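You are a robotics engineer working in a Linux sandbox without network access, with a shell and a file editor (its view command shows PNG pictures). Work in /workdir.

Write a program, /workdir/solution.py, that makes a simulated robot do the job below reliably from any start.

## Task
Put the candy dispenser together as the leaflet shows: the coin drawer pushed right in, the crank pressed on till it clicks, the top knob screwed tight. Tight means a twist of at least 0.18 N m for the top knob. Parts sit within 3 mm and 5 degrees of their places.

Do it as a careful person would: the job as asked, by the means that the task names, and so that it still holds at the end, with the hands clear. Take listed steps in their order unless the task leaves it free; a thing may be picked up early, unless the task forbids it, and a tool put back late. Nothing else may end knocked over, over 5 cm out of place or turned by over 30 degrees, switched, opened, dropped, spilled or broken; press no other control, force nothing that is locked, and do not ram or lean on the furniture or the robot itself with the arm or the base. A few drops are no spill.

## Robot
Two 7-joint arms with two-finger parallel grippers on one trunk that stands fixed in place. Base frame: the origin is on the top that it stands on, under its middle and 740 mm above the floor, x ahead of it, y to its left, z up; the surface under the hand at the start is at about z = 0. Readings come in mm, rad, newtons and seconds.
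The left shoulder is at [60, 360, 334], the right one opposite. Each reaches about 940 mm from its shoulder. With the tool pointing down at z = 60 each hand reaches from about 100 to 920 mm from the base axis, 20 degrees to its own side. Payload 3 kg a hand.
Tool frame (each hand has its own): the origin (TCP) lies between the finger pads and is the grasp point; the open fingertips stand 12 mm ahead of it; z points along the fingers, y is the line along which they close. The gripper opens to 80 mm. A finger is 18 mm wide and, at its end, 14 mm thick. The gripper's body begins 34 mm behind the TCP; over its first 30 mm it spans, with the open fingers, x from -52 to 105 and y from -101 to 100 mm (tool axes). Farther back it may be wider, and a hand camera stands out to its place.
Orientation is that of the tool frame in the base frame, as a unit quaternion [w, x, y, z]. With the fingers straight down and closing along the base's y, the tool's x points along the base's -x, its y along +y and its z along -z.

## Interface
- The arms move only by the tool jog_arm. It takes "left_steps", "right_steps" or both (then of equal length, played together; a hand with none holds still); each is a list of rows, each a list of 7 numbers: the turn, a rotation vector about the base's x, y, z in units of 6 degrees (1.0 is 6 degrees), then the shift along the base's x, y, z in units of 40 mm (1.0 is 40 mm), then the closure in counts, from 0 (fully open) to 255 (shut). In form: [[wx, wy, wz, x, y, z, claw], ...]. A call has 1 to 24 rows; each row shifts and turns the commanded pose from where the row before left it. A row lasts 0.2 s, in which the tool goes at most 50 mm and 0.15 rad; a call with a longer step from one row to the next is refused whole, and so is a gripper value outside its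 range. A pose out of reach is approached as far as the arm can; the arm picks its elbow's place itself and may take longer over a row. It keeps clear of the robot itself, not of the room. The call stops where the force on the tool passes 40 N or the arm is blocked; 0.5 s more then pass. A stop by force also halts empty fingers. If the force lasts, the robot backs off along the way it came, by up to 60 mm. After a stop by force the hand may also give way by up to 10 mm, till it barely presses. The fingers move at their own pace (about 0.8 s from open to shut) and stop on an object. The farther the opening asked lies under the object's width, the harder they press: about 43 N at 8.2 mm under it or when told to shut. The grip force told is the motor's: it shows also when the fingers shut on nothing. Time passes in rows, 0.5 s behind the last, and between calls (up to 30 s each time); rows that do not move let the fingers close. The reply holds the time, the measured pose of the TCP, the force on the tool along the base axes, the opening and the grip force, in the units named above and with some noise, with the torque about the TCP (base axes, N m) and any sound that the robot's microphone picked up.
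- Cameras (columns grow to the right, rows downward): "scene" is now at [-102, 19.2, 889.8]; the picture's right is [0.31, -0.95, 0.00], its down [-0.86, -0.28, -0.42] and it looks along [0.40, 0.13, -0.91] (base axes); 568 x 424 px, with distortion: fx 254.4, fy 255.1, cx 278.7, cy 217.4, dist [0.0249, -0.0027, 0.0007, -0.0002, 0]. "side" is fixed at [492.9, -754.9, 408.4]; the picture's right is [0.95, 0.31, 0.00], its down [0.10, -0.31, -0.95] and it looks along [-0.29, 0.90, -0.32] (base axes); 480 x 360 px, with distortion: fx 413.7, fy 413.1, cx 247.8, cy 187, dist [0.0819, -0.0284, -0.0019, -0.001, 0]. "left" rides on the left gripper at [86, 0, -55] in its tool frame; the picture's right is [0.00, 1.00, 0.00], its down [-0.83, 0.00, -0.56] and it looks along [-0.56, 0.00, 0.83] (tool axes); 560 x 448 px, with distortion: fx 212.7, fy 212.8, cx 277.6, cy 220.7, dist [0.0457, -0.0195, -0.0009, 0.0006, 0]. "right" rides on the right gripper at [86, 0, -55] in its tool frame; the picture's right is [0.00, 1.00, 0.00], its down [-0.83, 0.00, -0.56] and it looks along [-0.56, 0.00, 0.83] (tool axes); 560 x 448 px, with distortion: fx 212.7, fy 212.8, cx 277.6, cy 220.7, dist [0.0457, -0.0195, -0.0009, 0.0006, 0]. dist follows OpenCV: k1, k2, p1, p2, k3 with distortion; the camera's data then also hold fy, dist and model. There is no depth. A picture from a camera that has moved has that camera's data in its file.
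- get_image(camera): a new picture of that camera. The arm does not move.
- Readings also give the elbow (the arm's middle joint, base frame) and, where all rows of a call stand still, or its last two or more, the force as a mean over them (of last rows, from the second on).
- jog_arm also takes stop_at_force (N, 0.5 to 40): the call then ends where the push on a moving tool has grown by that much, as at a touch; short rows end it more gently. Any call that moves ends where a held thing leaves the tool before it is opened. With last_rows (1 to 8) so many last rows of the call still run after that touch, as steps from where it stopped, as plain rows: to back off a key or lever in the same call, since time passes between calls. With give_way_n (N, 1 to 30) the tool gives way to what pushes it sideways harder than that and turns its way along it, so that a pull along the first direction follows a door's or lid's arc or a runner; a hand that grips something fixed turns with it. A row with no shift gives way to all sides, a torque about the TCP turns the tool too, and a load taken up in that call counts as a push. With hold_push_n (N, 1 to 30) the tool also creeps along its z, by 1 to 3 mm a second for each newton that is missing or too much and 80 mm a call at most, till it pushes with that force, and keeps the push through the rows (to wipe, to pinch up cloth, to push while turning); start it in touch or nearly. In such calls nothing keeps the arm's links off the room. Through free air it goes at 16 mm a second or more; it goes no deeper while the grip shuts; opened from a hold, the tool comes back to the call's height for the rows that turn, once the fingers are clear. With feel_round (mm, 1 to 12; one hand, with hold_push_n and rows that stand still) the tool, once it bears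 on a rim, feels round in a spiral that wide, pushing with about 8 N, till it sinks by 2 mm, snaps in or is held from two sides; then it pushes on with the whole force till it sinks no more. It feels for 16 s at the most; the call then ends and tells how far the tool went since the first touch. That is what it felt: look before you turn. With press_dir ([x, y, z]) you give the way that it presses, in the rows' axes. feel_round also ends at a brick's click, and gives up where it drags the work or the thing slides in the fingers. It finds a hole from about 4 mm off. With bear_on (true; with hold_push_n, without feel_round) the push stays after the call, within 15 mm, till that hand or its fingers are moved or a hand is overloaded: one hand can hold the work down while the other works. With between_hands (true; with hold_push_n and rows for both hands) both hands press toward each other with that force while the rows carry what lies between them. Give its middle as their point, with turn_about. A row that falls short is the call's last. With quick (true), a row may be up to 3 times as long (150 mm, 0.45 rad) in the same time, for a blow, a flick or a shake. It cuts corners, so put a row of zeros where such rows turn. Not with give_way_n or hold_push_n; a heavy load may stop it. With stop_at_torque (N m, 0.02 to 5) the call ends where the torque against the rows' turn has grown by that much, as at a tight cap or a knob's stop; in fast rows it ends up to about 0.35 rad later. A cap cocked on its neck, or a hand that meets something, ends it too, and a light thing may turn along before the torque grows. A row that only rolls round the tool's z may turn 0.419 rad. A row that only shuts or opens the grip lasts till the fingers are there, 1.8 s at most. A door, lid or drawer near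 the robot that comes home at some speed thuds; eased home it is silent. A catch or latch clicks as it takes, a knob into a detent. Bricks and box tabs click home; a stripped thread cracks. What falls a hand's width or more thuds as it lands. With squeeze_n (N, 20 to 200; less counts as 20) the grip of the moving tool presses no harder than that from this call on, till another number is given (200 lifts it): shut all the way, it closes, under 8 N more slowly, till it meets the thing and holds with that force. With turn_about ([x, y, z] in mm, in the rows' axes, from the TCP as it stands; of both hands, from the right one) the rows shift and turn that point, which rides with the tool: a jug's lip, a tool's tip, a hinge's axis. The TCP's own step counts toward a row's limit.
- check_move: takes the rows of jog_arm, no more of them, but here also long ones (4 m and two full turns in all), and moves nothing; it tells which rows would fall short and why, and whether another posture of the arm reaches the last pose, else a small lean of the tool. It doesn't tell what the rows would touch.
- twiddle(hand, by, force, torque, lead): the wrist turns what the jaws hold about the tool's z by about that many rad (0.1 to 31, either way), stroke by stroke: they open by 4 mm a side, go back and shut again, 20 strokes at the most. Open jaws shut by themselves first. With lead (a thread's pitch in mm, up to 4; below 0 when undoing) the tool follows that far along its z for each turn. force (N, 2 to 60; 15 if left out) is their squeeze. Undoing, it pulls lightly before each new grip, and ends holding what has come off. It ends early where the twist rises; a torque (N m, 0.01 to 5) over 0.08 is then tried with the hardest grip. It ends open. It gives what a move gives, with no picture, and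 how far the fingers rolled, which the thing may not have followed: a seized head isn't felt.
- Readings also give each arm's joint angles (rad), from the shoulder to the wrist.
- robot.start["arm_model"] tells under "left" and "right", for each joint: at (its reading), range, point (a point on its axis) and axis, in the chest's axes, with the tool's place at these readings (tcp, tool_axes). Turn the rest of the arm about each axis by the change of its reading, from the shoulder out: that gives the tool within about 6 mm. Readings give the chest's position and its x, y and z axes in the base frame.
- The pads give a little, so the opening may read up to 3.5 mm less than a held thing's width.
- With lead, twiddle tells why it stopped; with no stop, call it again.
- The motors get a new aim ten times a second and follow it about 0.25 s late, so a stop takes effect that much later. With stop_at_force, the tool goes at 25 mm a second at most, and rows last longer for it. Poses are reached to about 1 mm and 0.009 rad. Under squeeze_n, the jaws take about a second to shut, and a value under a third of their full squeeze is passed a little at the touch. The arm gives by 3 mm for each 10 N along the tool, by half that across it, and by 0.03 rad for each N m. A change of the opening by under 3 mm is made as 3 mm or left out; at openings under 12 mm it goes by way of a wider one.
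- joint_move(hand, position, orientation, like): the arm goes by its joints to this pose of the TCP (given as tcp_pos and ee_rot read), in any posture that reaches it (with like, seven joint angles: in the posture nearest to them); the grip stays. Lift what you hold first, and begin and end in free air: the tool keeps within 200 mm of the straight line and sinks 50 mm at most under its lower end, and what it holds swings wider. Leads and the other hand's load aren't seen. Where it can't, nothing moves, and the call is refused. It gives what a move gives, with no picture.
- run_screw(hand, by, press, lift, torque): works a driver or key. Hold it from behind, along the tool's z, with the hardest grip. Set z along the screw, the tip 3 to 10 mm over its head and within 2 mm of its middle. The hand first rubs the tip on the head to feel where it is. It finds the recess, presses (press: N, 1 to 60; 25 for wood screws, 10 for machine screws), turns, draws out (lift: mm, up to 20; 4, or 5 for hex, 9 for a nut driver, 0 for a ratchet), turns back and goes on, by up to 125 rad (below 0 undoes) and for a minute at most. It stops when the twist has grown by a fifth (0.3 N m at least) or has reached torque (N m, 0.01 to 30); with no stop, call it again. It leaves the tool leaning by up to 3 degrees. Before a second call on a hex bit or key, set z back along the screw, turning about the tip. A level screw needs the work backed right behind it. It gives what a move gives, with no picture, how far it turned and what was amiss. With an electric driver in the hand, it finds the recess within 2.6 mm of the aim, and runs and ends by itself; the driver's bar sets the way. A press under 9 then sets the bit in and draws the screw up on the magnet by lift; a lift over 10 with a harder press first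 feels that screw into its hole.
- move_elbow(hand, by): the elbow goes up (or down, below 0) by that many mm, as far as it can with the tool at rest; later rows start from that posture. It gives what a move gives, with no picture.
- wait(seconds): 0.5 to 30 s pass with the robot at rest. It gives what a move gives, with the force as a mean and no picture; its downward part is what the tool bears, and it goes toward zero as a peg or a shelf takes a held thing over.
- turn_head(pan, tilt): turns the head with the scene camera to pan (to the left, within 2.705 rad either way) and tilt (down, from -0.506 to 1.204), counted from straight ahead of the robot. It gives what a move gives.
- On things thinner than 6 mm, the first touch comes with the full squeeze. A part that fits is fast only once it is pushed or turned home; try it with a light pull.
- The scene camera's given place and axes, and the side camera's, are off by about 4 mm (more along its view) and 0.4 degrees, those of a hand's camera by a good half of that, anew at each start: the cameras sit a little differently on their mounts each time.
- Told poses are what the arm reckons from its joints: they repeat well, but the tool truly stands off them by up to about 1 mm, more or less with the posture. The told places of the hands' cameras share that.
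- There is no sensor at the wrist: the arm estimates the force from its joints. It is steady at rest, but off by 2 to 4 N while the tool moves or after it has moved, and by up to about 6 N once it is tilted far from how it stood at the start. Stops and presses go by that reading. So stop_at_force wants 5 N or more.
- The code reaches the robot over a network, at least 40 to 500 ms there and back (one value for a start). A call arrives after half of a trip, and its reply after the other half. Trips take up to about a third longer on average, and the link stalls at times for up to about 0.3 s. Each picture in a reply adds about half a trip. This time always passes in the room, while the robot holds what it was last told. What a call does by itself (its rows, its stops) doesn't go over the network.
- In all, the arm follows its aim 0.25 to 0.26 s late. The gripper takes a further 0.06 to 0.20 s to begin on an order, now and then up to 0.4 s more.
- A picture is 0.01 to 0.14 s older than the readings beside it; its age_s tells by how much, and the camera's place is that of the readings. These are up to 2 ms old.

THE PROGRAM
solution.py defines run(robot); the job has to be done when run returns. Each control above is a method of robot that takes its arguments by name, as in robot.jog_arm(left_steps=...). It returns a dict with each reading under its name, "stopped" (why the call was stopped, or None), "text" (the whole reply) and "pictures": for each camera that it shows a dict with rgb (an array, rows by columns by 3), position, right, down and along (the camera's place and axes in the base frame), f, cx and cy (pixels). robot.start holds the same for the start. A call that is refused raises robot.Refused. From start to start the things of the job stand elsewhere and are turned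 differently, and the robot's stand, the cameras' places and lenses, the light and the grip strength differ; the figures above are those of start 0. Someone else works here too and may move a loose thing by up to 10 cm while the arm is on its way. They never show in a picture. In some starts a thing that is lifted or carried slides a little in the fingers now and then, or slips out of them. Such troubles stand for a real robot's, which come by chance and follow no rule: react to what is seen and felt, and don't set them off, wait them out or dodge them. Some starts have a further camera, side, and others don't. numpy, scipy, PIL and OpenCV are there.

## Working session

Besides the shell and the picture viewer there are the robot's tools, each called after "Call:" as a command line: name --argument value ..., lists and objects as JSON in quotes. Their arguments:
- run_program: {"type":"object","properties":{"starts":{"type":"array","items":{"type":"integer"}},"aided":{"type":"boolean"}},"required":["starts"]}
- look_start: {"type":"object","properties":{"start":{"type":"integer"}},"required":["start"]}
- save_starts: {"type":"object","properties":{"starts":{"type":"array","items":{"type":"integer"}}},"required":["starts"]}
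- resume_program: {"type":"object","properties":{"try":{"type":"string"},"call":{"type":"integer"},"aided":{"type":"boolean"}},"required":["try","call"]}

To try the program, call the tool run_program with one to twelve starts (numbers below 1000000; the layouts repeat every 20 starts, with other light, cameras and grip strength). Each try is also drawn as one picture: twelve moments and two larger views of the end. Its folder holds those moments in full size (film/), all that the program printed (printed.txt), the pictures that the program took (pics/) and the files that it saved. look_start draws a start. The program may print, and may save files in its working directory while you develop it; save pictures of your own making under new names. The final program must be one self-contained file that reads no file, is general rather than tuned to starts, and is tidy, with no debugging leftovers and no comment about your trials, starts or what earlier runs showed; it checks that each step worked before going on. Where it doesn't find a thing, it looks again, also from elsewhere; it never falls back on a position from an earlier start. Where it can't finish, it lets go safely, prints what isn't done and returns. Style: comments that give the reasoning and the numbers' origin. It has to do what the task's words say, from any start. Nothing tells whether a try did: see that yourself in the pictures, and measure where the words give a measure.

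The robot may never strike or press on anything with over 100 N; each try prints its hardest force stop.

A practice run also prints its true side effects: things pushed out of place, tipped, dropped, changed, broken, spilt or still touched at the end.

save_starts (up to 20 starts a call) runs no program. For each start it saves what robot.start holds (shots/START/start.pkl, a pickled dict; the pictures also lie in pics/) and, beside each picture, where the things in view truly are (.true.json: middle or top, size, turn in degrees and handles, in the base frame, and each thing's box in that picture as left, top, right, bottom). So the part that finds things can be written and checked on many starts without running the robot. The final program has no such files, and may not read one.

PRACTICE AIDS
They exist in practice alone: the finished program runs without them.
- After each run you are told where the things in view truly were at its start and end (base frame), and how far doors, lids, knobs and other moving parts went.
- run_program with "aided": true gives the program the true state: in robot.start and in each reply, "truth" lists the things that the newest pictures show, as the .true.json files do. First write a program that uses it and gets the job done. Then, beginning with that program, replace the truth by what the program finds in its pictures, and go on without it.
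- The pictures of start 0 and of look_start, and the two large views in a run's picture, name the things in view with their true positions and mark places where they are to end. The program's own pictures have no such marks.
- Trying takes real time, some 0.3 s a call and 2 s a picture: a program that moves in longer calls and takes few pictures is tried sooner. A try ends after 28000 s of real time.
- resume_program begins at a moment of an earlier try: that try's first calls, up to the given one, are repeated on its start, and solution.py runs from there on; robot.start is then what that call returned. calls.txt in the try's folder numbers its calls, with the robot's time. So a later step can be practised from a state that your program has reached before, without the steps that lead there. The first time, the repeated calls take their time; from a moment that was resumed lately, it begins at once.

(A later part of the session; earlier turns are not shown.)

```bash
cd /workdir && cat src/85_front.py src/87_stack.py src/90_run.py; cat dev/log.py; cat build.sh
```

```text
# ---------------------------------------------------------------------------
# The drawer and the crank
# ---------------------------------------------------------------------------

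def come_before(rig, plan):
    """Come down before the base's front to the second pose of the plan, with a look from above and one from there."""
    arm, planned = plan.arm, rig.places["base"]
    arm.follow(plan.way[0], rest=2)
    move = measure_base(rig, [arm.past_load(arm.look())]) @ inverse(planned)
    arm.advance(move @ plan.way[1], pace=BRISK, rest=2)
    view = arm.look()
    measure_base(rig, [arm.past_load(view)])
    return view


def hold_base(rig, work):
    """Press the base down by its rod with the other hand: alone, it slides at about 8 N."""
    plan = rig.begin(holding_plans(rig, work, rig.places["base"]))
    arm, (_, hover, tool) = plan.arm, plan.way
    log("holder", arm.name, "lean", round(math.asin(tool[2, 0]) / DEG), plan.cost)  #DBG
    arm.set_gap(ROD_OPENING)
    arm.follow(plan.way[0])
    if come_down(arm, tool, (hover - tool)[:3, 3]) > 3.0 or not arm.seize("base", 6.0):
        raise Trouble("the other hand did not get hold of the rod")
    arm.jog([arm.row()] * 8, hold_push_n=25.0, press_dir=[0.0, 0.0, -1.0], bear_on=True)


def clear_out(rig):
    """Take the hands away from the work. One that holds the base waits till the other is off the front."""
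    for arm in rig.arms:
        if arm.other.holds == "base" and arm.way_back:
            arm.follow(arm.way_back[0], pace=SLOW)
    for arm in sorted(rig.arms, key=lambda arm: -arm.tool[2, 3]):
        if arm.holds == "base":
            arm.holds = None
            arm.grip(ROD_OPENING)
        busy = arm.way_back and arm.other.way_back
        arm.back_off()
        if busy:
            rig.park(arm)


def insert_drawer(rig, arm):
    """Feed the drawer into its slot as far as the hand can go."""
    grip = seating_grips("drawer", None)[0]
    come_before(rig, rig.begin(seat_plans(rig, "drawer", rig.places["base"], arm.held, arm.gap, [arm])))
    waiting = list(arm.way_back)

    # The slot leaves a millimetre. Gripped anew on the table before it, the drawer is level and at a known height.
    doorstep = rig.places["base"] @ route("drawer")[1]
    if come_down(arm, shifted(doorstep @ inverse(arm.held), 0.7 * UP)) > 20.0:
        raise Trouble("something lies before the base")
    rig.places["drawer"], rig.missing["drawer"] = doorstep, doorstep[:3, 3]
    arm.release()
    view = arm.look()
    lying = measure_lying("drawer", [view], doorstep)
    log("doorstep", lying.support, (inverse(doorstep) @ lying.frame)[:3, 3], at=("drawer", lying.frame))  #DBG
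    base = measure_base(rig, [view.past(load_balls("drawer", doorstep))])
    tool = doorstep @ pose((inverse(doorstep) @ lying.frame)[0, 3] * AHEAD) @ grip.tool
    arm.follow(shifted(tool, 5.0 * UP), pace=SLOW / 2)
    arm.settle(tool, pace=CREEP)
    shut_on(rig, arm, "drawer", grip, tool)

    # It is aimed at the middle of the slot's play; after a setback, a little beside that.
    aside, rise = ((0.0, 0.7), (0.0, 0.7), (0.0, 1.6), (0.9, 0.7), (-0.9, 0.7), (0.0, 0.0))[rig.setbacks % 6]
    before, deep = (base @ shifted(stop, [0.0, aside, rise]) @ inverse(arm.held) for stop in route("drawer")[2:])
    arm.follow(shifted(arm.tool, (before - arm.tool)[2, 3] * UP), pace=SLOW / 2)
    arm.settle(before)
    arm.way_back = [before] + waiting
    short = arm.creep(deep, pace=1.3)
    shoved = apart(base, measure_base(rig, [arm.past_load(arm.look())]))[0]
    log("deep", short, shoved, at=("drawer", arm.tool @ arm.held))  #DBG
    if short + shoved > 12.0:
        raise Trouble("it did not go into its slot")
    arm.release()
    rig.built.append("drawer")
    arm.back_off()


def push_drawer(rig):
    """Push the drawer home with the shut fingertips, and measure how far it went."""
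    start, end = pushing_tool(rig.places["base"], 40.0), pushing_tool(rig.places["base"], 0.0)
    plan = rig.begin(rig.plans([[overhead(start), start, end]], gap=0.0, load=NO_LOAD,
                               blocks=rig.blocks(("base",)), tall=rig.base_blocks(rig.places["base"])))
    arm = plan.arm
    arm.set_gap(0.0)
    come_before(rig, plan)
    if rig.setbacks:
        hold_base(rig, plan)
    arm.settle(pushing_tool(rig.places["base"], 36.0))
    arm.way_back.insert(0, arm.tool)
    # Pushed 5 mm too far, the base yields: it slides, and the drawer is sure to be at its stop.
    arm.creep(pushing_tool(rig.places["base"], -5.0), force=30.0 if rig.setbacks else 15.0)
    base = measure_base(rig, [arm.look()])
    out = (arm.tool - pushing_tool(base, 0.0))[:3, 3] @ base[:3, 0]
    log("out", out, arm.force, at=("drawer", base @ PARTS["drawer"].seat))  #DBG
    clear_out(rig)
    if abs(out) > 2.5:
        raise Trouble("it did not go right in")


def press_crank(rig, arm):
    """Press the crank onto its pin till it clicks, while the other hand holds the base."""
    plan = rig.begin(seat_plans(rig, "crank", rig.places["base"], arm.held, arm.gap, [arm]))
    come_before(rig, plan)
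    hold_base(rig, plan)
    view = arm.look()
    base = measure_base(rig, [arm.past_load(view)])
    check_grip(arm, view)
    before, seat = (base @ stop @ plan.twin @ inverse(arm.held) for stop in route("crank")[1:])
    inward = -base[:3, 0]
    arm.settle(before)
    arm.way_back.insert(0, before)
    rig.sounds = ""
    # The catch is met 1.2 mm short of home; a touch long before that is the pin's end.
    short = arm.creep(shifted(seat, 3.0 * inward), force=8.0, pace=1.0) - 3.0
    log("on pin", short, at=("crank", arm.tool @ arm.held))  #DBG
    if short > 4.5:
        arm.jog([arm.row()] * 8, hold_push_n=12.0, feel_round=4.0, press_dir=inward.tolist())
        short = (seat - arm.tool)[:3, 3] @ inward
        log("felt round", short, at=("crank", arm.tool @ arm.held))  #DBG
    for force in (14.0, 22.0, 30.0, 38.0):
        if short < 4.5 and not rig.clicked():
            arm.feel((4.0 + 0.3 * force) * inward, force, pace=0.7)   # the arm gives by 0.3 mm a newton
            log("push", force, rig.clicked())  #DBG
    if not rig.clicked():
        raise Trouble("it did not click")
    arm.release()
    rig.built.append("crank")
    arm.way_back[0] = shifted(arm.tool, -40.0 * inward)
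    clear_out(rig)


# ---------------------------------------------------------------------------
# The parts that go over the rod
# ---------------------------------------------------------------------------

THREADED = ("wheel", "guard", "dome", "knob")   # their bores leave the rod 0.3 mm a side
THREAD_START = 264.5                            # the knob's height when it is set on; tight, it is 5.5 turns lower


def sight_rod(rig, arm, plan):
    """Look at the base and the held part from both lookouts. Gives the base's frame, moved to where the rod's end is."""
    views = []
    for lookout in plan.way[1:3]:
        arm.follow(lookout, pace=BRISK, rest=2)
        views.append(arm.look())
    clear = [arm.past_load(view) for view in views]
    base = measure_base(rig, clear)
    bottom = 260.0 if "dome" in rig.built else 232.0
    rod = fit(clear, lambda eye, up: rod_edges(eye, up, bottom), base, [1.5, 1.5, 0.0, 0.0, 0.0, 0.0], (4, 2.5, 1.5, 1.5))
    log("rod", (rod.frame - base)[:3, 3], rod.support, rod.count)  #DBG
    check_grip(arm, views[-1])
    return rod.frame if rod.support > 0.3 else base


def stack(rig, arm):
    """Bring the part down over the rod, and let it go."""
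    name = arm.holds
    plan = rig.begin(seat_plans(rig, name, rig.places["base"], arm.held, arm.gap, [arm]))
    base = sight_rod(rig, arm, plan)
    seat = PARTS[name].seat @ plan.twin
    last = THREAD_START if name == "knob" else seat[2, 3] + LET_GO[name]

    def tool_at(height):
        return shifted(base @ seat, (height - seat[2, 3]) * UP) @ inverse(arm.held)

    arm.follow(tool_at(ROD_TOP + 20.0), pace=BRISK)
    if name in THREADED:
        arm.settle(tool_at(ROD_TOP + 4.0))
        height = ROD_TOP - 10.0 + arm.creep(tool_at(ROD_TOP - 10.0), pace=1.0)
        log("threading", height, at=(name, arm.tool @ arm.held))  #DBG
        if height > ROD_TOP - 1.7:
            raise Trouble("its bore missed the rod")
        short = 0.0 if name == "knob" else arm.creep(tool_at(last), force=8.0, pace=2.0 if name == "dome" else 4.0)
    else:
        arm.follow(tool_at(last + 20.0), pace=1.5 * SLOW, rest=2)
        view = arm.look()
        if name != "ring":   # which goes on the globe, not on the base
            base = measure_base(rig, [arm.past_load(view)])
        check_grip(arm, view)
        arm.settle(tool_at(last + 10.0))
        short = arm.creep(tool_at(last))
    log("down", short, at=(name, arm.tool @ arm.held))  #DBG
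    if short > 3.0 and name not in ("wheel", "guard"):   # these two slide down the rod by themselves
        raise Trouble("it stopped short of its seat")
    arm.release()
    rig.built.append(name)
    if name != "knob":
        arm.follow(shifted(arm.tool, 65.0 * UP), pace=BRISK, rest=2, gently=16.0)
        check_seat(rig, name, [arm.look()])
    arm.back_off()


def check_seat(rig, name, views):
    seat = rig.places["base"] @ PARTS[name].seat
    found = fit(views, PARTS[name].edges, seat, [1.5, 1.5, 3.0, 0.03, 0.03, 0.2 if name in ("wheel", "guard") else 0.0])
    change = inverse(seat) @ found.frame
    log("seated", name, change[:3, 3], turn_vector(change[:3, :3]) / DEG, found.support, found.count, at=(name, seat))  #DBG


def tighten_knob(rig):
    """Screw the knob down, and twist it to twice the torque that is asked for. The base would turn at 0.6 N m."""
    grip = seating_grips("knob", None)[0]
    plan = rig.begin(seat_plans(rig, "knob", rig.places["base"], inverse(grip.tool), grip.width))
    arm, views = plan.arm, []
    arm.set_gap(grip.width + 18.0)
    arm.follow(plan.way[0], rest=2)
    base = measure_base(rig, [arm.look()])
    come_down(arm, base @ pose(THREAD_START * UP) @ plan.twin @ grip.tool)
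    for by, torque in [(12.0, 0.2)] * 5 + [(1.2, 0.4)]:
        if torque > 0.2 or "twist" not in (rig.reply["stopped"] or ""):
            rig.call("twiddle", hand=arm.name, by=by, force=40.0, torque=torque, lead=1.0)
            log("twiddle", torque, rig.reply["fingers rolled"], rig.reply["stopped"], arm.tool[:3, 3], at=("knob", base @ PARTS["knob"].seat))  #DBG
    arm.set_gap(arm.gap)
    arm.grip(grip.width + 18.0)
    arm.follow(shifted(arm.tool, 50.0 * UP), pace=BRISK, rest=2, gently=16.0)
    check_seat(rig, "knob", [arm.look()])
    arm.way_back = []
    arm.back_off()


# ---------------------------------------------------------------------------
# The job
# ---------------------------------------------------------------------------

TRIES = 7   # for each step


def put_on(rig, name):
    if name not in rig.built:
        arm = next((arm for arm in rig.arms if arm.holds == name), None) or pick_up(rig, name)
        {"drawer": insert_drawer, "crank": press_crank}.get(name, stack)(rig, arm)


def recover(rig):
    """After a setback: get the hands clear, and find what may have moved."""
    for arm in rig.arms:
        if not arm.holds and arm.claw == 255.0:
            arm.release()
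    clear_out(rig)
    for arm in rig.arms:
        # A part gets a second chance in the same grip; then it is taken anew.
        if arm.holds and (rig.setbacks % 2 == 0 or "base" in rig.missing):
            put_back(rig, arm)
    for name in sorted(rig.missing):
        find_again(rig, name)


def persist(rig, step):
    """Do a step, if need be in several tries."""
    for arm in rig.arms:
        arm.barred = []
    for rig.setbacks in range(TRIES):
        try:
            if rig.setbacks:
                recover(rig)
            return step(rig)
        except (Trouble, rig.robot.Refused) as trouble:
            log("SETBACK", trouble)  #DBG
            reason = trouble
    raise Trouble(reason)


def run(robot):
    rig = Rig(robot)
    steps = [("looking over the table", survey), ("placing the base", place_base)]
    for name, part in PARTS.items():
        steps.append((f"putting on the {part.title}", lambda rig, name=name: put_on(rig, name)))
        if name == "drawer":
            steps.append(("pushing the drawer home", push_drawer))
    steps.append(("tightening the knob", tighten_knob))
    try:
        while steps:
            log("STEP", steps[0][0])  #DBG
            persist(rig, steps[0][1])
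            del steps[0]
        print("The candy dispenser is put together.")
    except Trouble as trouble:
        print(f"Not done: {', '.join(title for title, _ in steps)}. It failed because {trouble}.")
        rig.setbacks = 0
        recover(rig)
    log("END")  #DBG


import pickle,time
np.set_printoptions(precision=1,suppress=True,linewidth=200)
NAMES={'candy dispenser base':'base','coin drawer':'drawer','dispenser crank':'crank','dispensing wheel':'wheel','guard plate':'guard','globe gasket':'gasket','dispenser globe':'globe','top ring':'ring','dispenser dome':'dome','top knob':'knob','leaflet':'leaflet'}
MID=dict(base=[3,0,134],drawer=[-14,0,11],crank=[14,0,0],wheel=[0,0,11],guard=[0,0,9],gasket=[0,0,4.7],globe=[0,0,52.5],ring=[0,0,5.5],dome=[0,0,14],knob=[0,0,13],leaflet=[0,0,133])
_S=dict(T={},n=0,rig=None,t0=time.process_time(),stamp={})
def log(*a,at=None):
    g=_S['rig']; s=' '.join('%.2f'%x if isinstance(x,(float,np.floating)) else str(x) for x in a)
    if at and at[1] is not None and at[0] in _S['T']:
        n,F=at; t=_S['T'][n]; d=np.array(t['centre'])-carry(F,MID[n])
        s+=' | true-est %s'%d
        if n in('base','drawer','crank','wheel','guard'): s+=' yaw %.0f'%(wrap(t['yaw']*DEG-(90*DEG if n in('base','drawer','crank') else 0)-bearing(F[:3,1])+90*DEG,(120 if n in('wheel','guard') else 180 if n=='crank' else 360)*DEG)/DEG)
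        if _S['stamp'][n]!=_S['n']: s+=' (old)'
    print('%4.0f/%3.0f v%d'%(g.reply.get('clock',0) if g else 0,time.process_time()-_S['t0'],_S['n']),s,flush=True)
def _take(r):
    for t in r.get('truth',[]): _S['T'][NAMES[t['name']]]=t; _S['stamp'][NAMES[t['name']]]=_S['n']
_init=Rig.__init__
def _i(s,robot): _init(s,robot); _S['rig']=s; _take(robot.start)
Rig.__init__=_i
def _picture(s,cam):
    r=s.robot.get_image(camera=cam); _S['n']+=1; _take(r); return r['pictures'][cam]
Rig.picture=_picture
_call=Rig.call
def _c(s,name,**k):
    try: _call(s,name,**k)
    finally:
        with open('full.txt','a') as f:
            h=k.get('hand') or ('left' if 'left_steps' in k else 'right'); r=s.reply
            rows=k.get(h+'_steps'); o={a:b for a,b in k.items() if not a.endswith('_steps') and a not in('like','orientation','position','hand')}
            f.write('%.1f v%d %s %s %s %s | pos %s F %s M %s gap %s | %s\n'%(r.get('clock',0),_S['n'],name,h,'' if rows is None else '%d rows d=%s claw %.0f'%(len(rows),np.sum(rows,0)[3:6]*40,rows[-1][6]),o or '',r.get(h+'_tcp_pos'),r.get(h+'_wrist_force'),r.get(h+'_moment'),r.get(h+'_finger_gap'),r.get('stopped') or ''))
        if s.reply.get('truth'): _take(s.reply)
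        for l in s.reply['text'].split('\n'):
            if l.startswith('heard') or 'felt' in l or ('stopped' in l and 'as much as was asked' not in l and 'twist' not in l): log('   >',l[:200])
Rig.call=_c
_look=Arm.look
def _l(s):
    v=_look(s); g=s.rig
    pickle.dump(dict(arm=s.name,rgb=v.rgb,f=v.focal[0],fy=v.focal[1],cx=v.centre[0],cy=v.centre[1],dist=v.dist,camera=v.camera,tool=v.tool,gap=v.gap,holds=s.holds,held=s.held,places=dict(g.places),built=list(g.built),T={k:t for k,t in _S['T'].items() if _S['stamp'][k]==_S['n']},other=s.other.balls(),table=g.table),open('v%03d.pkl'%_S['n'],'wb'))
    return v
Arm.look=_l
_cf=Arm.can_follow
def _can(s,goals):
    rb=s.rig.robot; poses=[s.tool,*goals]
    rows=[s.row(e[:3,3]-b[:3,3],turn_vector(e[:3,:3]@b[:3,:3].T)) for b,e in zip(poses,poses[1:])]
    t=rb.check_move(**{f"{s.name}_steps":rows})['text']; ok="would fall short" not in t
    if not ok: log('   > check',s.name,goals[-1][:3,3],'head %.0f lean %.0f'%(bearing(goals[-1][:3,0])/DEG,math.asin(goals[-1][2,0])/DEG),s.joints,t.replace('\n',' ')[:330])
    return ok
Arm.can_follow=_can
#!/bin/bash
cd /workdir; cat src/*.py "$@" > solution.py; python3 -c "import ast;ast.parse(open('solution.py').read())"
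```

```bash
cd /workdir && cat /tmp/b.py; cat dev/e21.py; cat dev/t3.py; cat dev/ed.py; cat dev/fake.py
```

```text
exec(open('/workdir/dev/vis.py').read())
from scipy.optimize import least_squares
D=[d for d in pickle.load(open('/tmp/D.pkl','rb')) if d[3]]
Cs=np.array([place_balls(p,hand_balls(g)) for p,g,*_ in D]); R0=hand_balls(50)[:,3]; own=np.array([d[2] for d in D])
grp=np.array([0,0,1,1,2,2]+[3,4,4,4,4,4,3]+[5,6,6,6,5]+[7,7,8,9,9,10,11,12,13])
def room(x,C=Cs):
    # stack of levels: centre x, radius; interpolated cone
    R=R0+x[:14][grp]
    S=x[14:].reshape(-1,3)
    d=np.sqrt((C[:,:,None,0]-S[:,0])**2+C[:,:,None,1]**2+(C[:,:,None,2]-S[:,1])**2)-S[:,2]-R[:,None]
    return d.min((1,2)),d.reshape(len(C),-1).argmin(1)
best=None
for S in ([[0,30,110],[0,110,100],[0,220,85]],[[0,40,110],[-60,40,110],[0,130,100],[0,250,85]],[[0,70,110],[0,220,85]]):
    x0=np.r_[np.zeros(14),np.ravel(S)].astype(float)
    r=least_squares(lambda x:np.r_[room(x)[0],0.15*x[:14]],x0,loss='cauchy',f_scale=3.)
    e,k=room(r.x); print(r.x[:14].round(),r.x[14:].reshape(-1,3).round(),np.percentile(e,[1,5,25,50,75,95,99]).round(1),np.bincount(k%len(S)),np.bincount(grp[k//len(S)]))
    for o in (0,1): print('  own',o,np.percentile(e[own==o],[1,5,25,50,75,95,99]).round(1))
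x0=np.r_[np.zeros(14),[0,70,100,0,112,100,0,220,84]].astype(float)
r=least_squares(lambda x:np.r_[room(x)[0],0.15*x[:14]],x0,loss='cauchy',f_scale=2.); e,k=room(r.x); b=k//3
P=Cs[np.arange(len(Cs)),b]; ang=np.degrees(np.arctan2(P[:,1],P[:,0]))
im=np.full((900,1500,3),255,np.uint8)
COL={0:(255,0,0),3:(0,160,0),5:(0,160,0),7:(200,150,0),9:(0,0,255)}
for j,(xs,lo,hi) in enumerate(((ang,-180,180),(P[:,2],0,200),(np.array([d[4] for d in D]),0,70))):
  for o in (0,1):
    for v in range(-20,21,10): cv2.line(im,(j*500,o*450+225-v*9),(j*500+480,o*450+225-v*9),(220,220,220))
    for i in np.flatnonzero(own==o): cv2.circle(im,(int(j*500+(xs[i]-lo)/(hi-lo)*480),int(o*450+225-e[i]*9)),3,COL.get(grp[b[i]],(0,0,0)),-1)
cv2.imwrite('/tmp/a.png',im[...,::-1])

import re
def run(robot):
    rig=restore(robot,None,None); rng=np.random.default_rng(2); out=[]
    for arm in rig.arms:
        P=arm.other.parkings(); side=1 if arm.name=='left' else -1
        B=[arm.other.balls(j)[0][3:17] for j in P]
        for k in np.argsort([-(np.linalg.norm(b-[220,-330*side,200],axis=1).min()) for b in B]):
            if arm.other.travel(P[k]): break
        print(arm.other.joints)
        pl=rig.plans([[tool_pose([330,0,400],math.pi,0.3)]],[arm],gap=80.,load=NO_LOAD,blocks=rig.blocks())
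        rig.begin(pl)
        n=0
        while n<400:
            if n%100==0 and abs(arm.gap-(30,80,50,70)[n//100])>5: arm.grip((30,80,50,70)[n//100])
            own=rng.random()<0.6
            c=np.array([60,360*side*(1 if own else -1),0],float)
            a=rng.uniform(-105,105)*DEG
            z=rng.choice([16,22,28,60]); lean=rng.uniform(-35,56)*DEG if rng.random()<0.5 else rng.choice([-33,50])*DEG; head=rng.uniform(-180,180)*DEG
            if rng.random()<0.5: head=a+(math.pi if lean>0 else 0)+rng.normal()*0.4
            start=tool_pose(c+290*level(a)+z*UP,head,lean); end=shifted(start,-250*level(a))
            line_=np.array([between(start,end,s) for s in np.linspace(0,1,51)])
            hb=hand_balls(arm.gap); room=room_left(place_balls(line_,hb),hb[:,3],rig.fixed[7:])
            if room.max()<55: continue
            k=np.flatnonzero(room>=55)[-1]
            start=line_[k]; end=shifted(start,-70*level(a)); back=shifted(start,60*level(a)); top=shifted(back,(400-z)*UP)
            if not arm.plans([[arm.tool,top,back,start]],30.,NO_LOAD,[],arm.other.balls(),here=True): continue
            poses=[arm.tool,top,back,start,end]
            rows=[arm.row(e[:3,3]-b[:3,3],turn_vector(e[:3,:3]@b[:3,:3].T)) for b,e in zip(poses,poses[1:])]
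            t=robot.check_move(**{arm.name+'_steps':rows})['text']; n+=1
            out.append((arm.name,start,end,t,arm.gap,c))
    pickle.dump((out,rig.fixed),open('probe.pkl','wb'))
exec(open('/workdir/dev/vis.py').read())
import time
exec(open('/workdir/dev/fake.py').read()); exec(open('/workdir/dev/truth.py').read())
for n in [int(a) for a in sys.argv[1:]] or range(20):
    g=TruthRig(Fake(n)); g.take(g.robot.start); g.table=table_for(g.robot.T); out=[]; t0=time.time()
    b=g.places['base']
    try: S=best_station(g,5.0)
    except Trouble as e: print(n,e); continue
    t1=time.time()-t0
    if S:
        for name in S.hindering:
            F=g.places[name]; D=clearing_plans(g,name,S) if 'clearing_plans' in globals() else fetch_plans(g,name,F,seating_costs(g,name,F,S.frame),S.reserved(g))
            out.append('clear %s %s'%(name,'%s%.1f'%(D[0].goal[:2,3].round(),D[0].cost) if D else 'FAIL'))
            if D: g.places[name]=D[0].goal
        g.places['base']=S.frame
    base=g.places['base']
    for name,part in PARTS.items():
        F=g.places[name]; C=seating_costs(g,name,F,base)
        if not C: res='NOSEAT'+('' if pick_plans(g,name,F,fetching_grips(name,F)) else '+NOPICK')
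        else:
            D=direct_plans(g,name,F,C)
            if D: res='%s%.1f'%(D[0].arm.name[0].upper(),D[0].cost)
            else:
                D=fetch_plans(g,name,F,C)
                res='f%s%.1f'%(D[0].arm.name[0].upper(),D[0].cost) if D else 'FAIL'+('' if pick_plans(g,name,F,fetching_grips(name,F)) else '+NOPICK')
        del g.places[name]
        out.append(name[:3]+' '+res); g.built.append(name)
    print('L',n,b[:2,3].round(),round(bearing(b[:3,0])/DEG),'->',base[:2,3].round(),round(bearing(base[:3,0])/DEG),'|'.join(out),round(t1),round(time.time()-t0),flush=True)
def sub(f,a,b):
    f='/workdir/src/'+f; s=open(f).read(); assert s.count(a)==1,(f,a,s.count(a)); open(f,'w').write(s.replace(a,b))
from lay import layout
class Fake:
    class Refused(Exception): pass
    def __init__(s,n):
        s.start=pickle.load(open(f'/workdir/shots/{n}/start.pkl','rb')); s.T=layout(n); s.start['truth']=list(s.T.values())
        s.ch={h:Chain(s.start,h) for h in HANDS}; s.q={h:np.array(s.start[h+'_joint angles']) for h in HANDS}; s.gap={h:80. for h in HANDS}; s.log=[]
    def rep(s):
        r=dict(stopped=None,text='',clock=0)
        for h in HANDS:
            t=s.ch[h].frames(s.q[h])[0][0]
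            r[h+'_tcp_pos']=t[:3,3]; r[h+'_ee_rot']=np.roll(Rotation.from_matrix(t[:3,:3]).as_quat(),1); r[h+'_joint angles']=s.q[h]; r[h+'_finger_gap']=s.gap[h]; r[h+'_wrist_force']=[0,0,0]
        return r
    def jog_arm(s,**k):
        for h in HANDS:
            t=s.ch[h].frames(s.q[h])[0][0]
            for row in k.get(h+'_steps',[]):
                t=pose(t[:3,3]+40*np.array(row[3:6]),turn(np.array(row[:3])*6*DEG)@t[:3,:3]); s.gap[h]=80*(1-row[6]/255)
                s.q[h]=s.ch[h].solve(t,s.q[h][None],3)[0][0]
        return s.rep()
    def joint_move(s,hand,position,orientation,like):
        s.q[hand]=s.ch[hand].solve(pose(position,Rotation.from_quat(np.roll(orientation,-1)).as_matrix()),np.array([like]),5)[0][0]; return s.rep()
    def check_move(s,**k): return dict(text='')
    def get_image(s,camera): return dict(pictures=s.start['pictures'],truth=s.start['truth'])

def table_for(T):
    ys=[t['centre'][1] for t in T.values()]; L=[t for t in T.values() if t['name']=='leaflet'][0]
    c=max(min((max(ys)+min(min(ys),L['centre'][1]-210))/2,150),-150)
    return np.array([[-60,c-600],[705,c-600],[705,c+600],[-60,c+600]],float)
```

```bash
cd /workdir && cat src/25_shapes.py; cat runs/031_start120/printed.txt | cut -c1-260
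```

```text
# ---------------------------------------------------------------------------
# The parts, as measured in close pictures
# ---------------------------------------------------------------------------

# The base's frame stands on the table under the rod, with x to its front. A round part's
# stands in the middle of its underside, the drawer's at the foot of the back of its front
# plate and the crank's in the mouth of its hub; in the last two, x points to the handle.

AHEAD, ASIDE = np.eye(3)[:2]
BODY = np.array([[-55.8, -56.0, 3.2], [56.0, 56.0, 99.6]])
ROD_TOP = 268.0
DRAWER_BOXES = (((-54.2, -29.0, 0.0), (0.0, 29.0, 18.0), 1.2),     # tray: corners and the edges' radius
                ((0.0, -33.9, 0.0), (3.0, 33.9, 22.0), 0.8),       # front plate
                ((1.0, -7.5, 0.4), (26.6, 7.5, 18.1), 1.9))        # handle
CRANK_BAR = np.array([[14.5, -23.0, -6.4], [28.0, 23.0, 6.4]])
ON_END = pose(rotation=turn([0.0, math.pi / 2, 0.0]))              # lays a shape's z along x


def opposite(colour):
    return tuple(-np.array(colour))


def beyond(edges, eye):
    """Points far behind the ground just outside the edges: an outline shows only where these do."""
    return edges.point + 1.5 * unit(edges.out) + 400.0 * unit(edges.point - eye)


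def front_panel(x, half, bottom, top, colour):
    return panel([(x, -half, bottom), (x, half, bottom), (x, half, top), (x, -half, top)], AHEAD, colour)


def front_edges(eye, up):
    """The base's chrome plate with its coin slot, and the sides of the drawer's slot."""
    sides = [line((56.0, side * 30.0, 9.0), (56.0, side * 30.0, 26.0), AHEAD, side * ASIDE, DARK) for side in (-1, 1)]
    return join([front_panel(57.7, 30.0, 33.7, 94.1, opposite(RED)), front_panel(57.7, 13.0, 87.1, 90.0, DARK),
                 *sides]).facing(eye)


def rod_edges(eye, up, bottom=232.0):
    return shaft(bottom * UP, 265.0 * UP, 2.8, eye, ANY, step=1.5)


def square_edges(eye, up):
    """What is the same on all four sides of the base: its body, its collar and the rod."""
    body = rounded_box(*BODY, 7.4, eye, RED)
    collar = circle(52.9, 124.8, RED, crease=False).facing(eye) + shaft(103 * UP, 123 * UP, 52.9, eye, RED)
    return join([body.only(~behind_drum(beyond(body, eye), eye, 53.0, 100.0, 125.0)),
                 collar.only(~behind_box(beyond(collar, eye), eye, *BODY)),
                 circle(40.1, 121.8, LIGHT, inner=True).facing(eye), shaft(140 * UP, 265 * UP, 2.8, eye, ANY, step=5.0)])


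def base_edges(eye, up):
    return square_edges(eye, up) + front_edges(eye, up)


def drawer_edges(eye, up):
    """It is black, so only its outline shows."""
    parts = []
    for box in DRAWER_BOXES:
        edges = rounded_box(*box, eye, BLACK)
        ground = beyond(edges, eye)
        covered = [behind_box(ground, eye, *other[:2]) for other in DRAWER_BOXES if other is not box]
        parts.append(edges.only(~np.any(covered, 0)))
    return join(parts)


def crank_edges(eye, up):
    bar = sheen(box_outline(CRANK_BAR[0] + 3.2, CRANK_BAR[1] - 3.2, GREY, trim=0.0), 3.2, math.pi / 2, eye, up)
    bar = bar.only((np.abs(bar.point[:, 1]) > 10.0) | (bar.point[:, 0] > 17.5))
    hub = sheen(line(2 * AHEAD, 12.5 * AHEAD, -UP, ASIDE, GREY, crease=False, step=1.5), 9.0, 2 * math.pi, eye, up)
    rim = circle(9.0, 0.0, GREY, step=1.5).placed(ON_END)
    sight = unit(eye - rim.point)
    bright = 2 * np.maximum((rim.out * sight).sum(1), 0.0) * (rim.out @ up) > sight @ up + 0.05
    hub += Edges(rim.point, rim.along, -AHEAD, GREY, rim.faces, True).only(bright)
    return bar + hub.only(~behind_box(hub.point, eye, CRANK_BAR[0] + 0.5, CRANK_BAR[1] - 0.5))


def spoked_edges(eye, colour, thickness, half_window, height):
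    """A disc with three windows, the first of them along x, and a hub with a bore."""
    parts = [circle(39.5, thickness, colour, crease=False), circle(39.5, 0.0, colour, crease=False, top=False)]
    for middle in np.arange(3) * 120 * DEG:
        span = (middle - half_window + 0.05, middle + half_window - 0.05)
        parts.append(circle(34.8, thickness, colour, inner=True, span=span, step=2.0))
        for side in (-1, 1):
            spoke = level(middle + side * half_window)
            parts.append(line(13.0 * spoke + thickness * UP, 33.8 * spoke + thickness * UP,
                              UP, side * np.cross(spoke, UP), colour))
    disc = join(parts).facing(eye)
    hub = circle(10.9, height, LIGHT) + circle(3.2, height, LIGHT, inner=True)
    return disc.only(~behind_drum(disc.point, eye, 12.0, 0.0, height)) + hub.facing(eye)


def wheel_edges(eye, up):
    return spoked_edges(eye, LIGHT, 9.2, 27.5 * DEG, 21.8)


def guard_edges(eye, up):
    return spoked_edges(eye, YELLOW, 2.4, 41.5 * DEG, 17.9)


def gasket_edges(eye, up):
    return join(circle(radius, z, DARK, crease=False, inner=radius < 45, top=z > 0)
                for radius in (40.9, 48.1) for z in (0.0, 9.4)).facing(eye)


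def globe_edges(eye, up):
    """Clear plastic shows a dark outline, and pale rings where its neck and its foot are seen end on."""
    sphere = ball(47.2 * UP, 61.1, eye, DARK)
    rings = [circle(radius, z, LIGHT, inner=inner)
             for radius, z, inner in ((32.8, 105.0, False), (30.4, 105.0, True), (43.9, 9.2, False), (37.0, 9.2, True))]
    return join([sphere.only((sphere.point[:, 2] > 12.0) & (sphere.point[:, 2] < 88.0)), *rings])


def ring_edges(eye, up):
    return (circle(40.7, 10.6, METAL) + circle(34.5, 11.0, METAL, inner=True)).facing(eye)


def dome_edges(eye, up):
    rim = circle(45.7, 5.6, RED)
    rim = rim.only(~behind_drum(rim.point, eye, 14.5, 0.0, 28.0) & ~behind_drum(rim.point, eye, 30.0, 0.0, 12.0))
    return (rim + circle(13.5, 28.0, ANY) + circle(3.35, 28.0, LIGHT, inner=True)).facing(eye)


def knob_edges(eye, up):
    return (circle(13.1, 21.6, METAL, step=1.5) + circle(13.1, 10.8, ANY, crease=False, top=False, step=1.5)
            ).facing(eye) + shaft(11.8 * UP, 20.6 * UP, 13.1, eye, ANY, step=1.5)


def hoop_balls(radius, z, size):
    return [(*(radius * level(angle))[:2], z, size) for angle in np.arange(10) * 36 * DEG]


def spins(count):
    return [pose(rotation=spin(2 * math.pi * k / count)) for k in range(count)]


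class Part:
    """`balls` cover it, `twins` are the turns that leave it the same, `seat` is its pose on the base."""

    def __init__(self, title, edges, balls, twins, seat):
        self.title, self.edges, self.twins, self.seat = title, edges, twins, seat
        self.balls = np.array(balls, float)


# In the order of the leaflet. It shows the wheel and the guard with a window to the side.
PARTS = {
    "drawer": Part("coin drawer", drawer_edges,
                   [(x, y, 9, 13) for x in (-45, -27, -8) for y in (-22, 0, 22)] + [(17, 0, 9, 12)],
                   spins(1), pose([56.4, 0.0, 9.0])),
    "crank": Part("crank", crank_edges, [(21, -16, 0, 10), (21, 0, 0, 10), (21, 16, 0, 10), (7, 0, 0, 11)],
                  [pose(), pose(rotation=turn(math.pi * AHEAD))], pose([58.0, 0.0, 72.0])),
    "wheel": Part("dispensing wheel", wheel_edges, hoop_balls(30, 5, 11) + [(0, 0, 11, 15)],
                  spins(3), pose(100.0 * UP, spin(90 * DEG))),
    "guard": Part("guard plate", guard_edges, hoop_balls(30, 2, 11) + [(0, 0, 9, 14)],
                  spins(3), pose(122.0 * UP, spin(90 * DEG))),
    "gasket": Part("globe gasket", gasket_edges, hoop_balls(41, 5, 9), spins(24), pose(122.0 * UP)),
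    "globe": Part("globe", globe_edges, [(0, 0, 47, 61)], spins(24), pose(126.5 * UP)),
    "ring": Part("top ring", ring_edges, hoop_balls(35, 5, 8), spins(24), pose(224.5 * UP)),
    "dome": Part("dome", dome_edges, hoop_balls(34, 5, 12) + [(0, 0, 14, 18)], spins(24), pose(231.0 * UP)),
    "knob": Part("top knob", knob_edges, [(0, 0, 13, 16)], spins(24), pose(259.0 * UP)),
}
   0/  0 v0 STEP looking over the table
  23/  3 v4 find base 0.62 | true-est [  3. -25.   0.] yaw -169
  23/ 11 v4 find leaflet 0.72 | true-est [5. 5. 0.]
  23/ 12 v4 find dome 0.94 | true-est [2. 0. 0.]
  23/ 12 v4 find guard 0.93 | true-est [ 2.  1. -0.] yaw 2
  23/ 13 v4 find wheel 0.80 | true-est [ 3. -3. -0.] yaw -2
  23/ 14 v4 find gasket 0.81 | true-est [ 0.  -1.   0.3]
  23/ 16 v4 find drawer 0.86 | true-est [ 1.6 -0.8  0. ] yaw -1
  23/ 16 v4 find ring 0.96 | true-est [2.  1.  0.5]
  23/ 17 v4 find globe 0.60 | true-est [1.  1.  0.5]
  23/ 17 v4 find knob 0.91 | true-est [0. 2. 0.]
  23/ 22 v4 find crank 0.69 | true-est [0. 0. 0.] yaw 5
  23/ 23 v4 front [None, np.float64(0.9999615552235396), None, np.float64(1.0)]
  54/ 24 v5 front [np.float64(1.0), np.float64(0.9999615552235396), None, np.float64(1.0)]
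  54/ 24 v5 STEP placing the base
  54/ 24 v5 here inf
  54/ 37 v5 station [385.  25.] 150 [] 0.10 2.30
  74/ 38 v6 base 0.74 546 | true-est [1.4 1.  0.5] yaw 0
 104/ 38 v7 find base 0.92 | true-est [-4.  2.  0.] yaw 150
 104/ 39 v7 front [None, None, None, None]
 114/ 40 v8 front [None, None, None, np.float64(1.0)]
 122/ 41 v9 front [np.float64(1.0), None, None, np.float64(1.0)]
 127/ 41 v10 front [np.float64(1.0), None, np.float64(1.0), np.float64(1.0)]
 127/ 45 v10 here 1.99
 127/ 45 v10 STEP putting on the coin drawer
 142/ 46 v10 take drawer right lean 45 cost 4.58
 144/ 47 v11 find drawer 0.86 | true-est [-0.4 -2.8  0. ] yaw -1
 144/ 47 v11 find globe 0.75 | true-est [-7.  -7.   0.5]
 148/ 47 v12 lying drawer 0.90 170 | true-est [ 0.5 -1.1 -0. ] yaw -0
 171/ 48 v13 base 0.60 63 | true-est [-1.3 -0.  -0. ] yaw 0
 175/ 48 v14 base 0.61 211 | true-est [-0.3  0.4 -0.2] yaw 0
 182/ 48 v15 doorstep 0.39 [-0.1 -0.9  0. ] | true-est [-0.7 -0.3 -0. ] yaw 0
 182/ 48 v15 base 0.60 192 | true-est [-0.1 -0.1 -0.6] yaw 0
 202/ 48 v16 base 0.56 230 | true-est [ 0.1 -0.3  0.3] yaw 0
 202/ 48 v16 deep 0.00 0.35 | true-est [ 0.1 -0.2  0.8] yaw -1
 208/ 48 v16 STEP pushing the drawer home
 212/ 49 v17 base 0.83 554 | true-est [-1.3  0.7  0.5] yaw 0
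 216/ 49 v18 base 0.56 212 | true-est [ 0.   0.1 -0.2] yaw 0
 225/ 49 v19 base 0.48 285 | true-est [ 0.1 -0.8  0.3] yaw 0
 225/ 49 v19 out 0.35 [-8.2  8.3  1.9] | true-est [0.2 0.4 0. ] yaw 0
 230/ 49 v19 STEP putting on the crank
 246/ 56 v19 take crank left lean 15 cost 3.08
 248/ 57 v20 find crank 0.76 | true-est [-2. -2.  0.] yaw 5
 251/ 57 v21 lying crank 0.57 46 | true-est [-1.1  0.3  0. ] yaw -1
 298/ 59 v21 take crank right lean -30 cost 0.91
 300/ 60 v22 find crank 0.72 | true-est [ 1. -2.  0.] yaw 0
 304/ 60 v23 lying crank 0.63 46 | true-est [ 2.7 -0.9  0. ] yaw 6
 320/ 61 v23 SETBACK no arm can get there
 320/ 61 v23 SETBACK no arm can get there
 336/ 62 v23 here inf
 336/ 73 v23 station [387.5  23.3] 135 [] 0.00 2.30
 358/ 73 v24 base 0.64 544 | true-est [ 1.2 -0.1  0.4] yaw 0
 385/ 74 v25 find base 0.93 | true-est [-3.  2.  0.] yaw 135
 385/ 74 v25 front [None, None, None, None]
 393/ 75 v26 front [None, None, None, np.float64(1.0)]
 401/ 76 v27 front [np.float64(1.0), None, None, np.float64(1.0)]
 410/ 77 v28 front [np.float64(1.0), None, np.float64(1.0), np.float64(1.0)]
 410/ 80 v28 here 1.93
 429/ 82 v28 take crank right lean -30 cost 2.76
 430/ 83 v29 find crank 0.69 | true-est [-0.3 -1.9  0. ] yaw -1
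 435/ 83 v30 lying crank 0.70 46 | true-est [ 2.  -1.5  0. ] yaw 2
 448/ 83 v30 SETBACK no arm can get there
 448/ 84 v30 SETBACK no arm can get there
 468/ 86 v30 here inf
 468/ 97 v30 station [386.9  21.6] -135 [] 0.00 0.80
 486/ 98 v31 base 0.73 547 | true-est [ 1.  -0.5  0.6] yaw -0
 519/ 99 v32 find base 0.91 | true-est [-4. -2.  0.] yaw -137
 519/ 99 v32 front [None, None, None, None]
 523/100 v33 front [np.float64(1.0), None, None, None]
 532/101 v34 front [np.float64(1.0), None, None, np.float64(1.0)]
 541/102 v35 front [np.float64(1.0), np.float64(1.0), None, np.float64(1.0)]
 541/105 v35 here 0.56
 564/113 v35 take crank left lean -14 cost 0.91
 566/114 v36 find crank 0.77 | true-est [ 1. -1.  0.] yaw 1
 569/114 v37 lying crank 0.87 46 | true-est [ 0.3 -1.2  0. ] yaw -0
 607/117 v37 take crank left lean -30 cost 0.67
 608/117 v38 find globe 0.00 | true-est [ -6.  -25.    0.5]
 608/117 v38 find crank 0.70 | true-est [ 1. -1.  0.] yaw 0
 613/118 v39 lying crank 0.93 46 | true-est [-0.8 -2.3  0. ] yaw -0
 636/119 v40 base 0.92 339 | true-est [-0.9 -0.7  0.2] yaw -1
 640/119 v41 base 0.62 418 | true-est [-0.2 -0.6 -0.2] yaw 0
 643/120 v41 holder right lean 30 0.13
 657/120 v42 base 0.66 417 | true-est [-0.5 -0.1 -0.6] yaw 0
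 657/120 v42 in hand crank 45.20 (0.42, 52, array([-1.1, -0. ,  0.7]), array([ 0.2, -0.6, -0.1])) (0.62, 56, array([-1. , -0.8,  0.3]), array([ 0.8, -7.7, -0.6])) | true-est [-0.4 -0.8 -1.9] yaw -0
 657/120 v42 SETBACK it slid in the fingers
 665/120 v42    > stopped in row 7 (right hand): the force on the tool passed its limit at 40 N (the readings are from after the stop); the commanded pose is now the measured one
 665/120 v42 SETBACK the left hand did not get where it was sent
 672/122 v42 SETBACK no arm can get there
Not done: putting on the crank, putting on the dispensing wheel, putting on the guard plate, putting on the globe gasket, putting on the globe, putting on the top ring, putting on the dome, putting on the top knob, tightening the knob. It failed because no arm
Traceback (most recent call last):
  File "solution.py", line 2380, in run
    persist(rig, steps[0][1])
    ~~~~~~~^^^^^^^^^^^^^^^^^^
  File "solution.py", line 2366, in persist
    raise Trouble(reason)
<run_path>.Trouble: no arm can get there

During handling of the above exception, another exception occurred:

Traceback (most recent call last):
  File "solution.py", line 2386, in run
    recover(rig)
    ~~~~~~~^^^^^
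  File "solution.py", line 2349, in recover
    put_back(rig, arm)
    ~~~~~~~~^^^^^^^^^^
  File "solution.py", line 2049, in put_back
    lay_down(rig, arm, [frame] * (rig.setbacks < 3) + goals)
    ~~~~~~~~^^^^^^^^^^^^^^^^^^^^^^^^^^^^^^^^^^^^^^^^^^^^^^^^
  File "solution.py", line 2034, in lay_down
    _, above, hover, tool = rig.begin(next(filter(None, offers), [])).way
                            ~~~~~~~~~^^^^^^^^^^^^^^^^^^^^^^^^^^^^^^^^
  File "solution.py", line 1428, in begin
    raise Trouble("no arm can get there")
<run_path>.Trouble: no arm can get there
```

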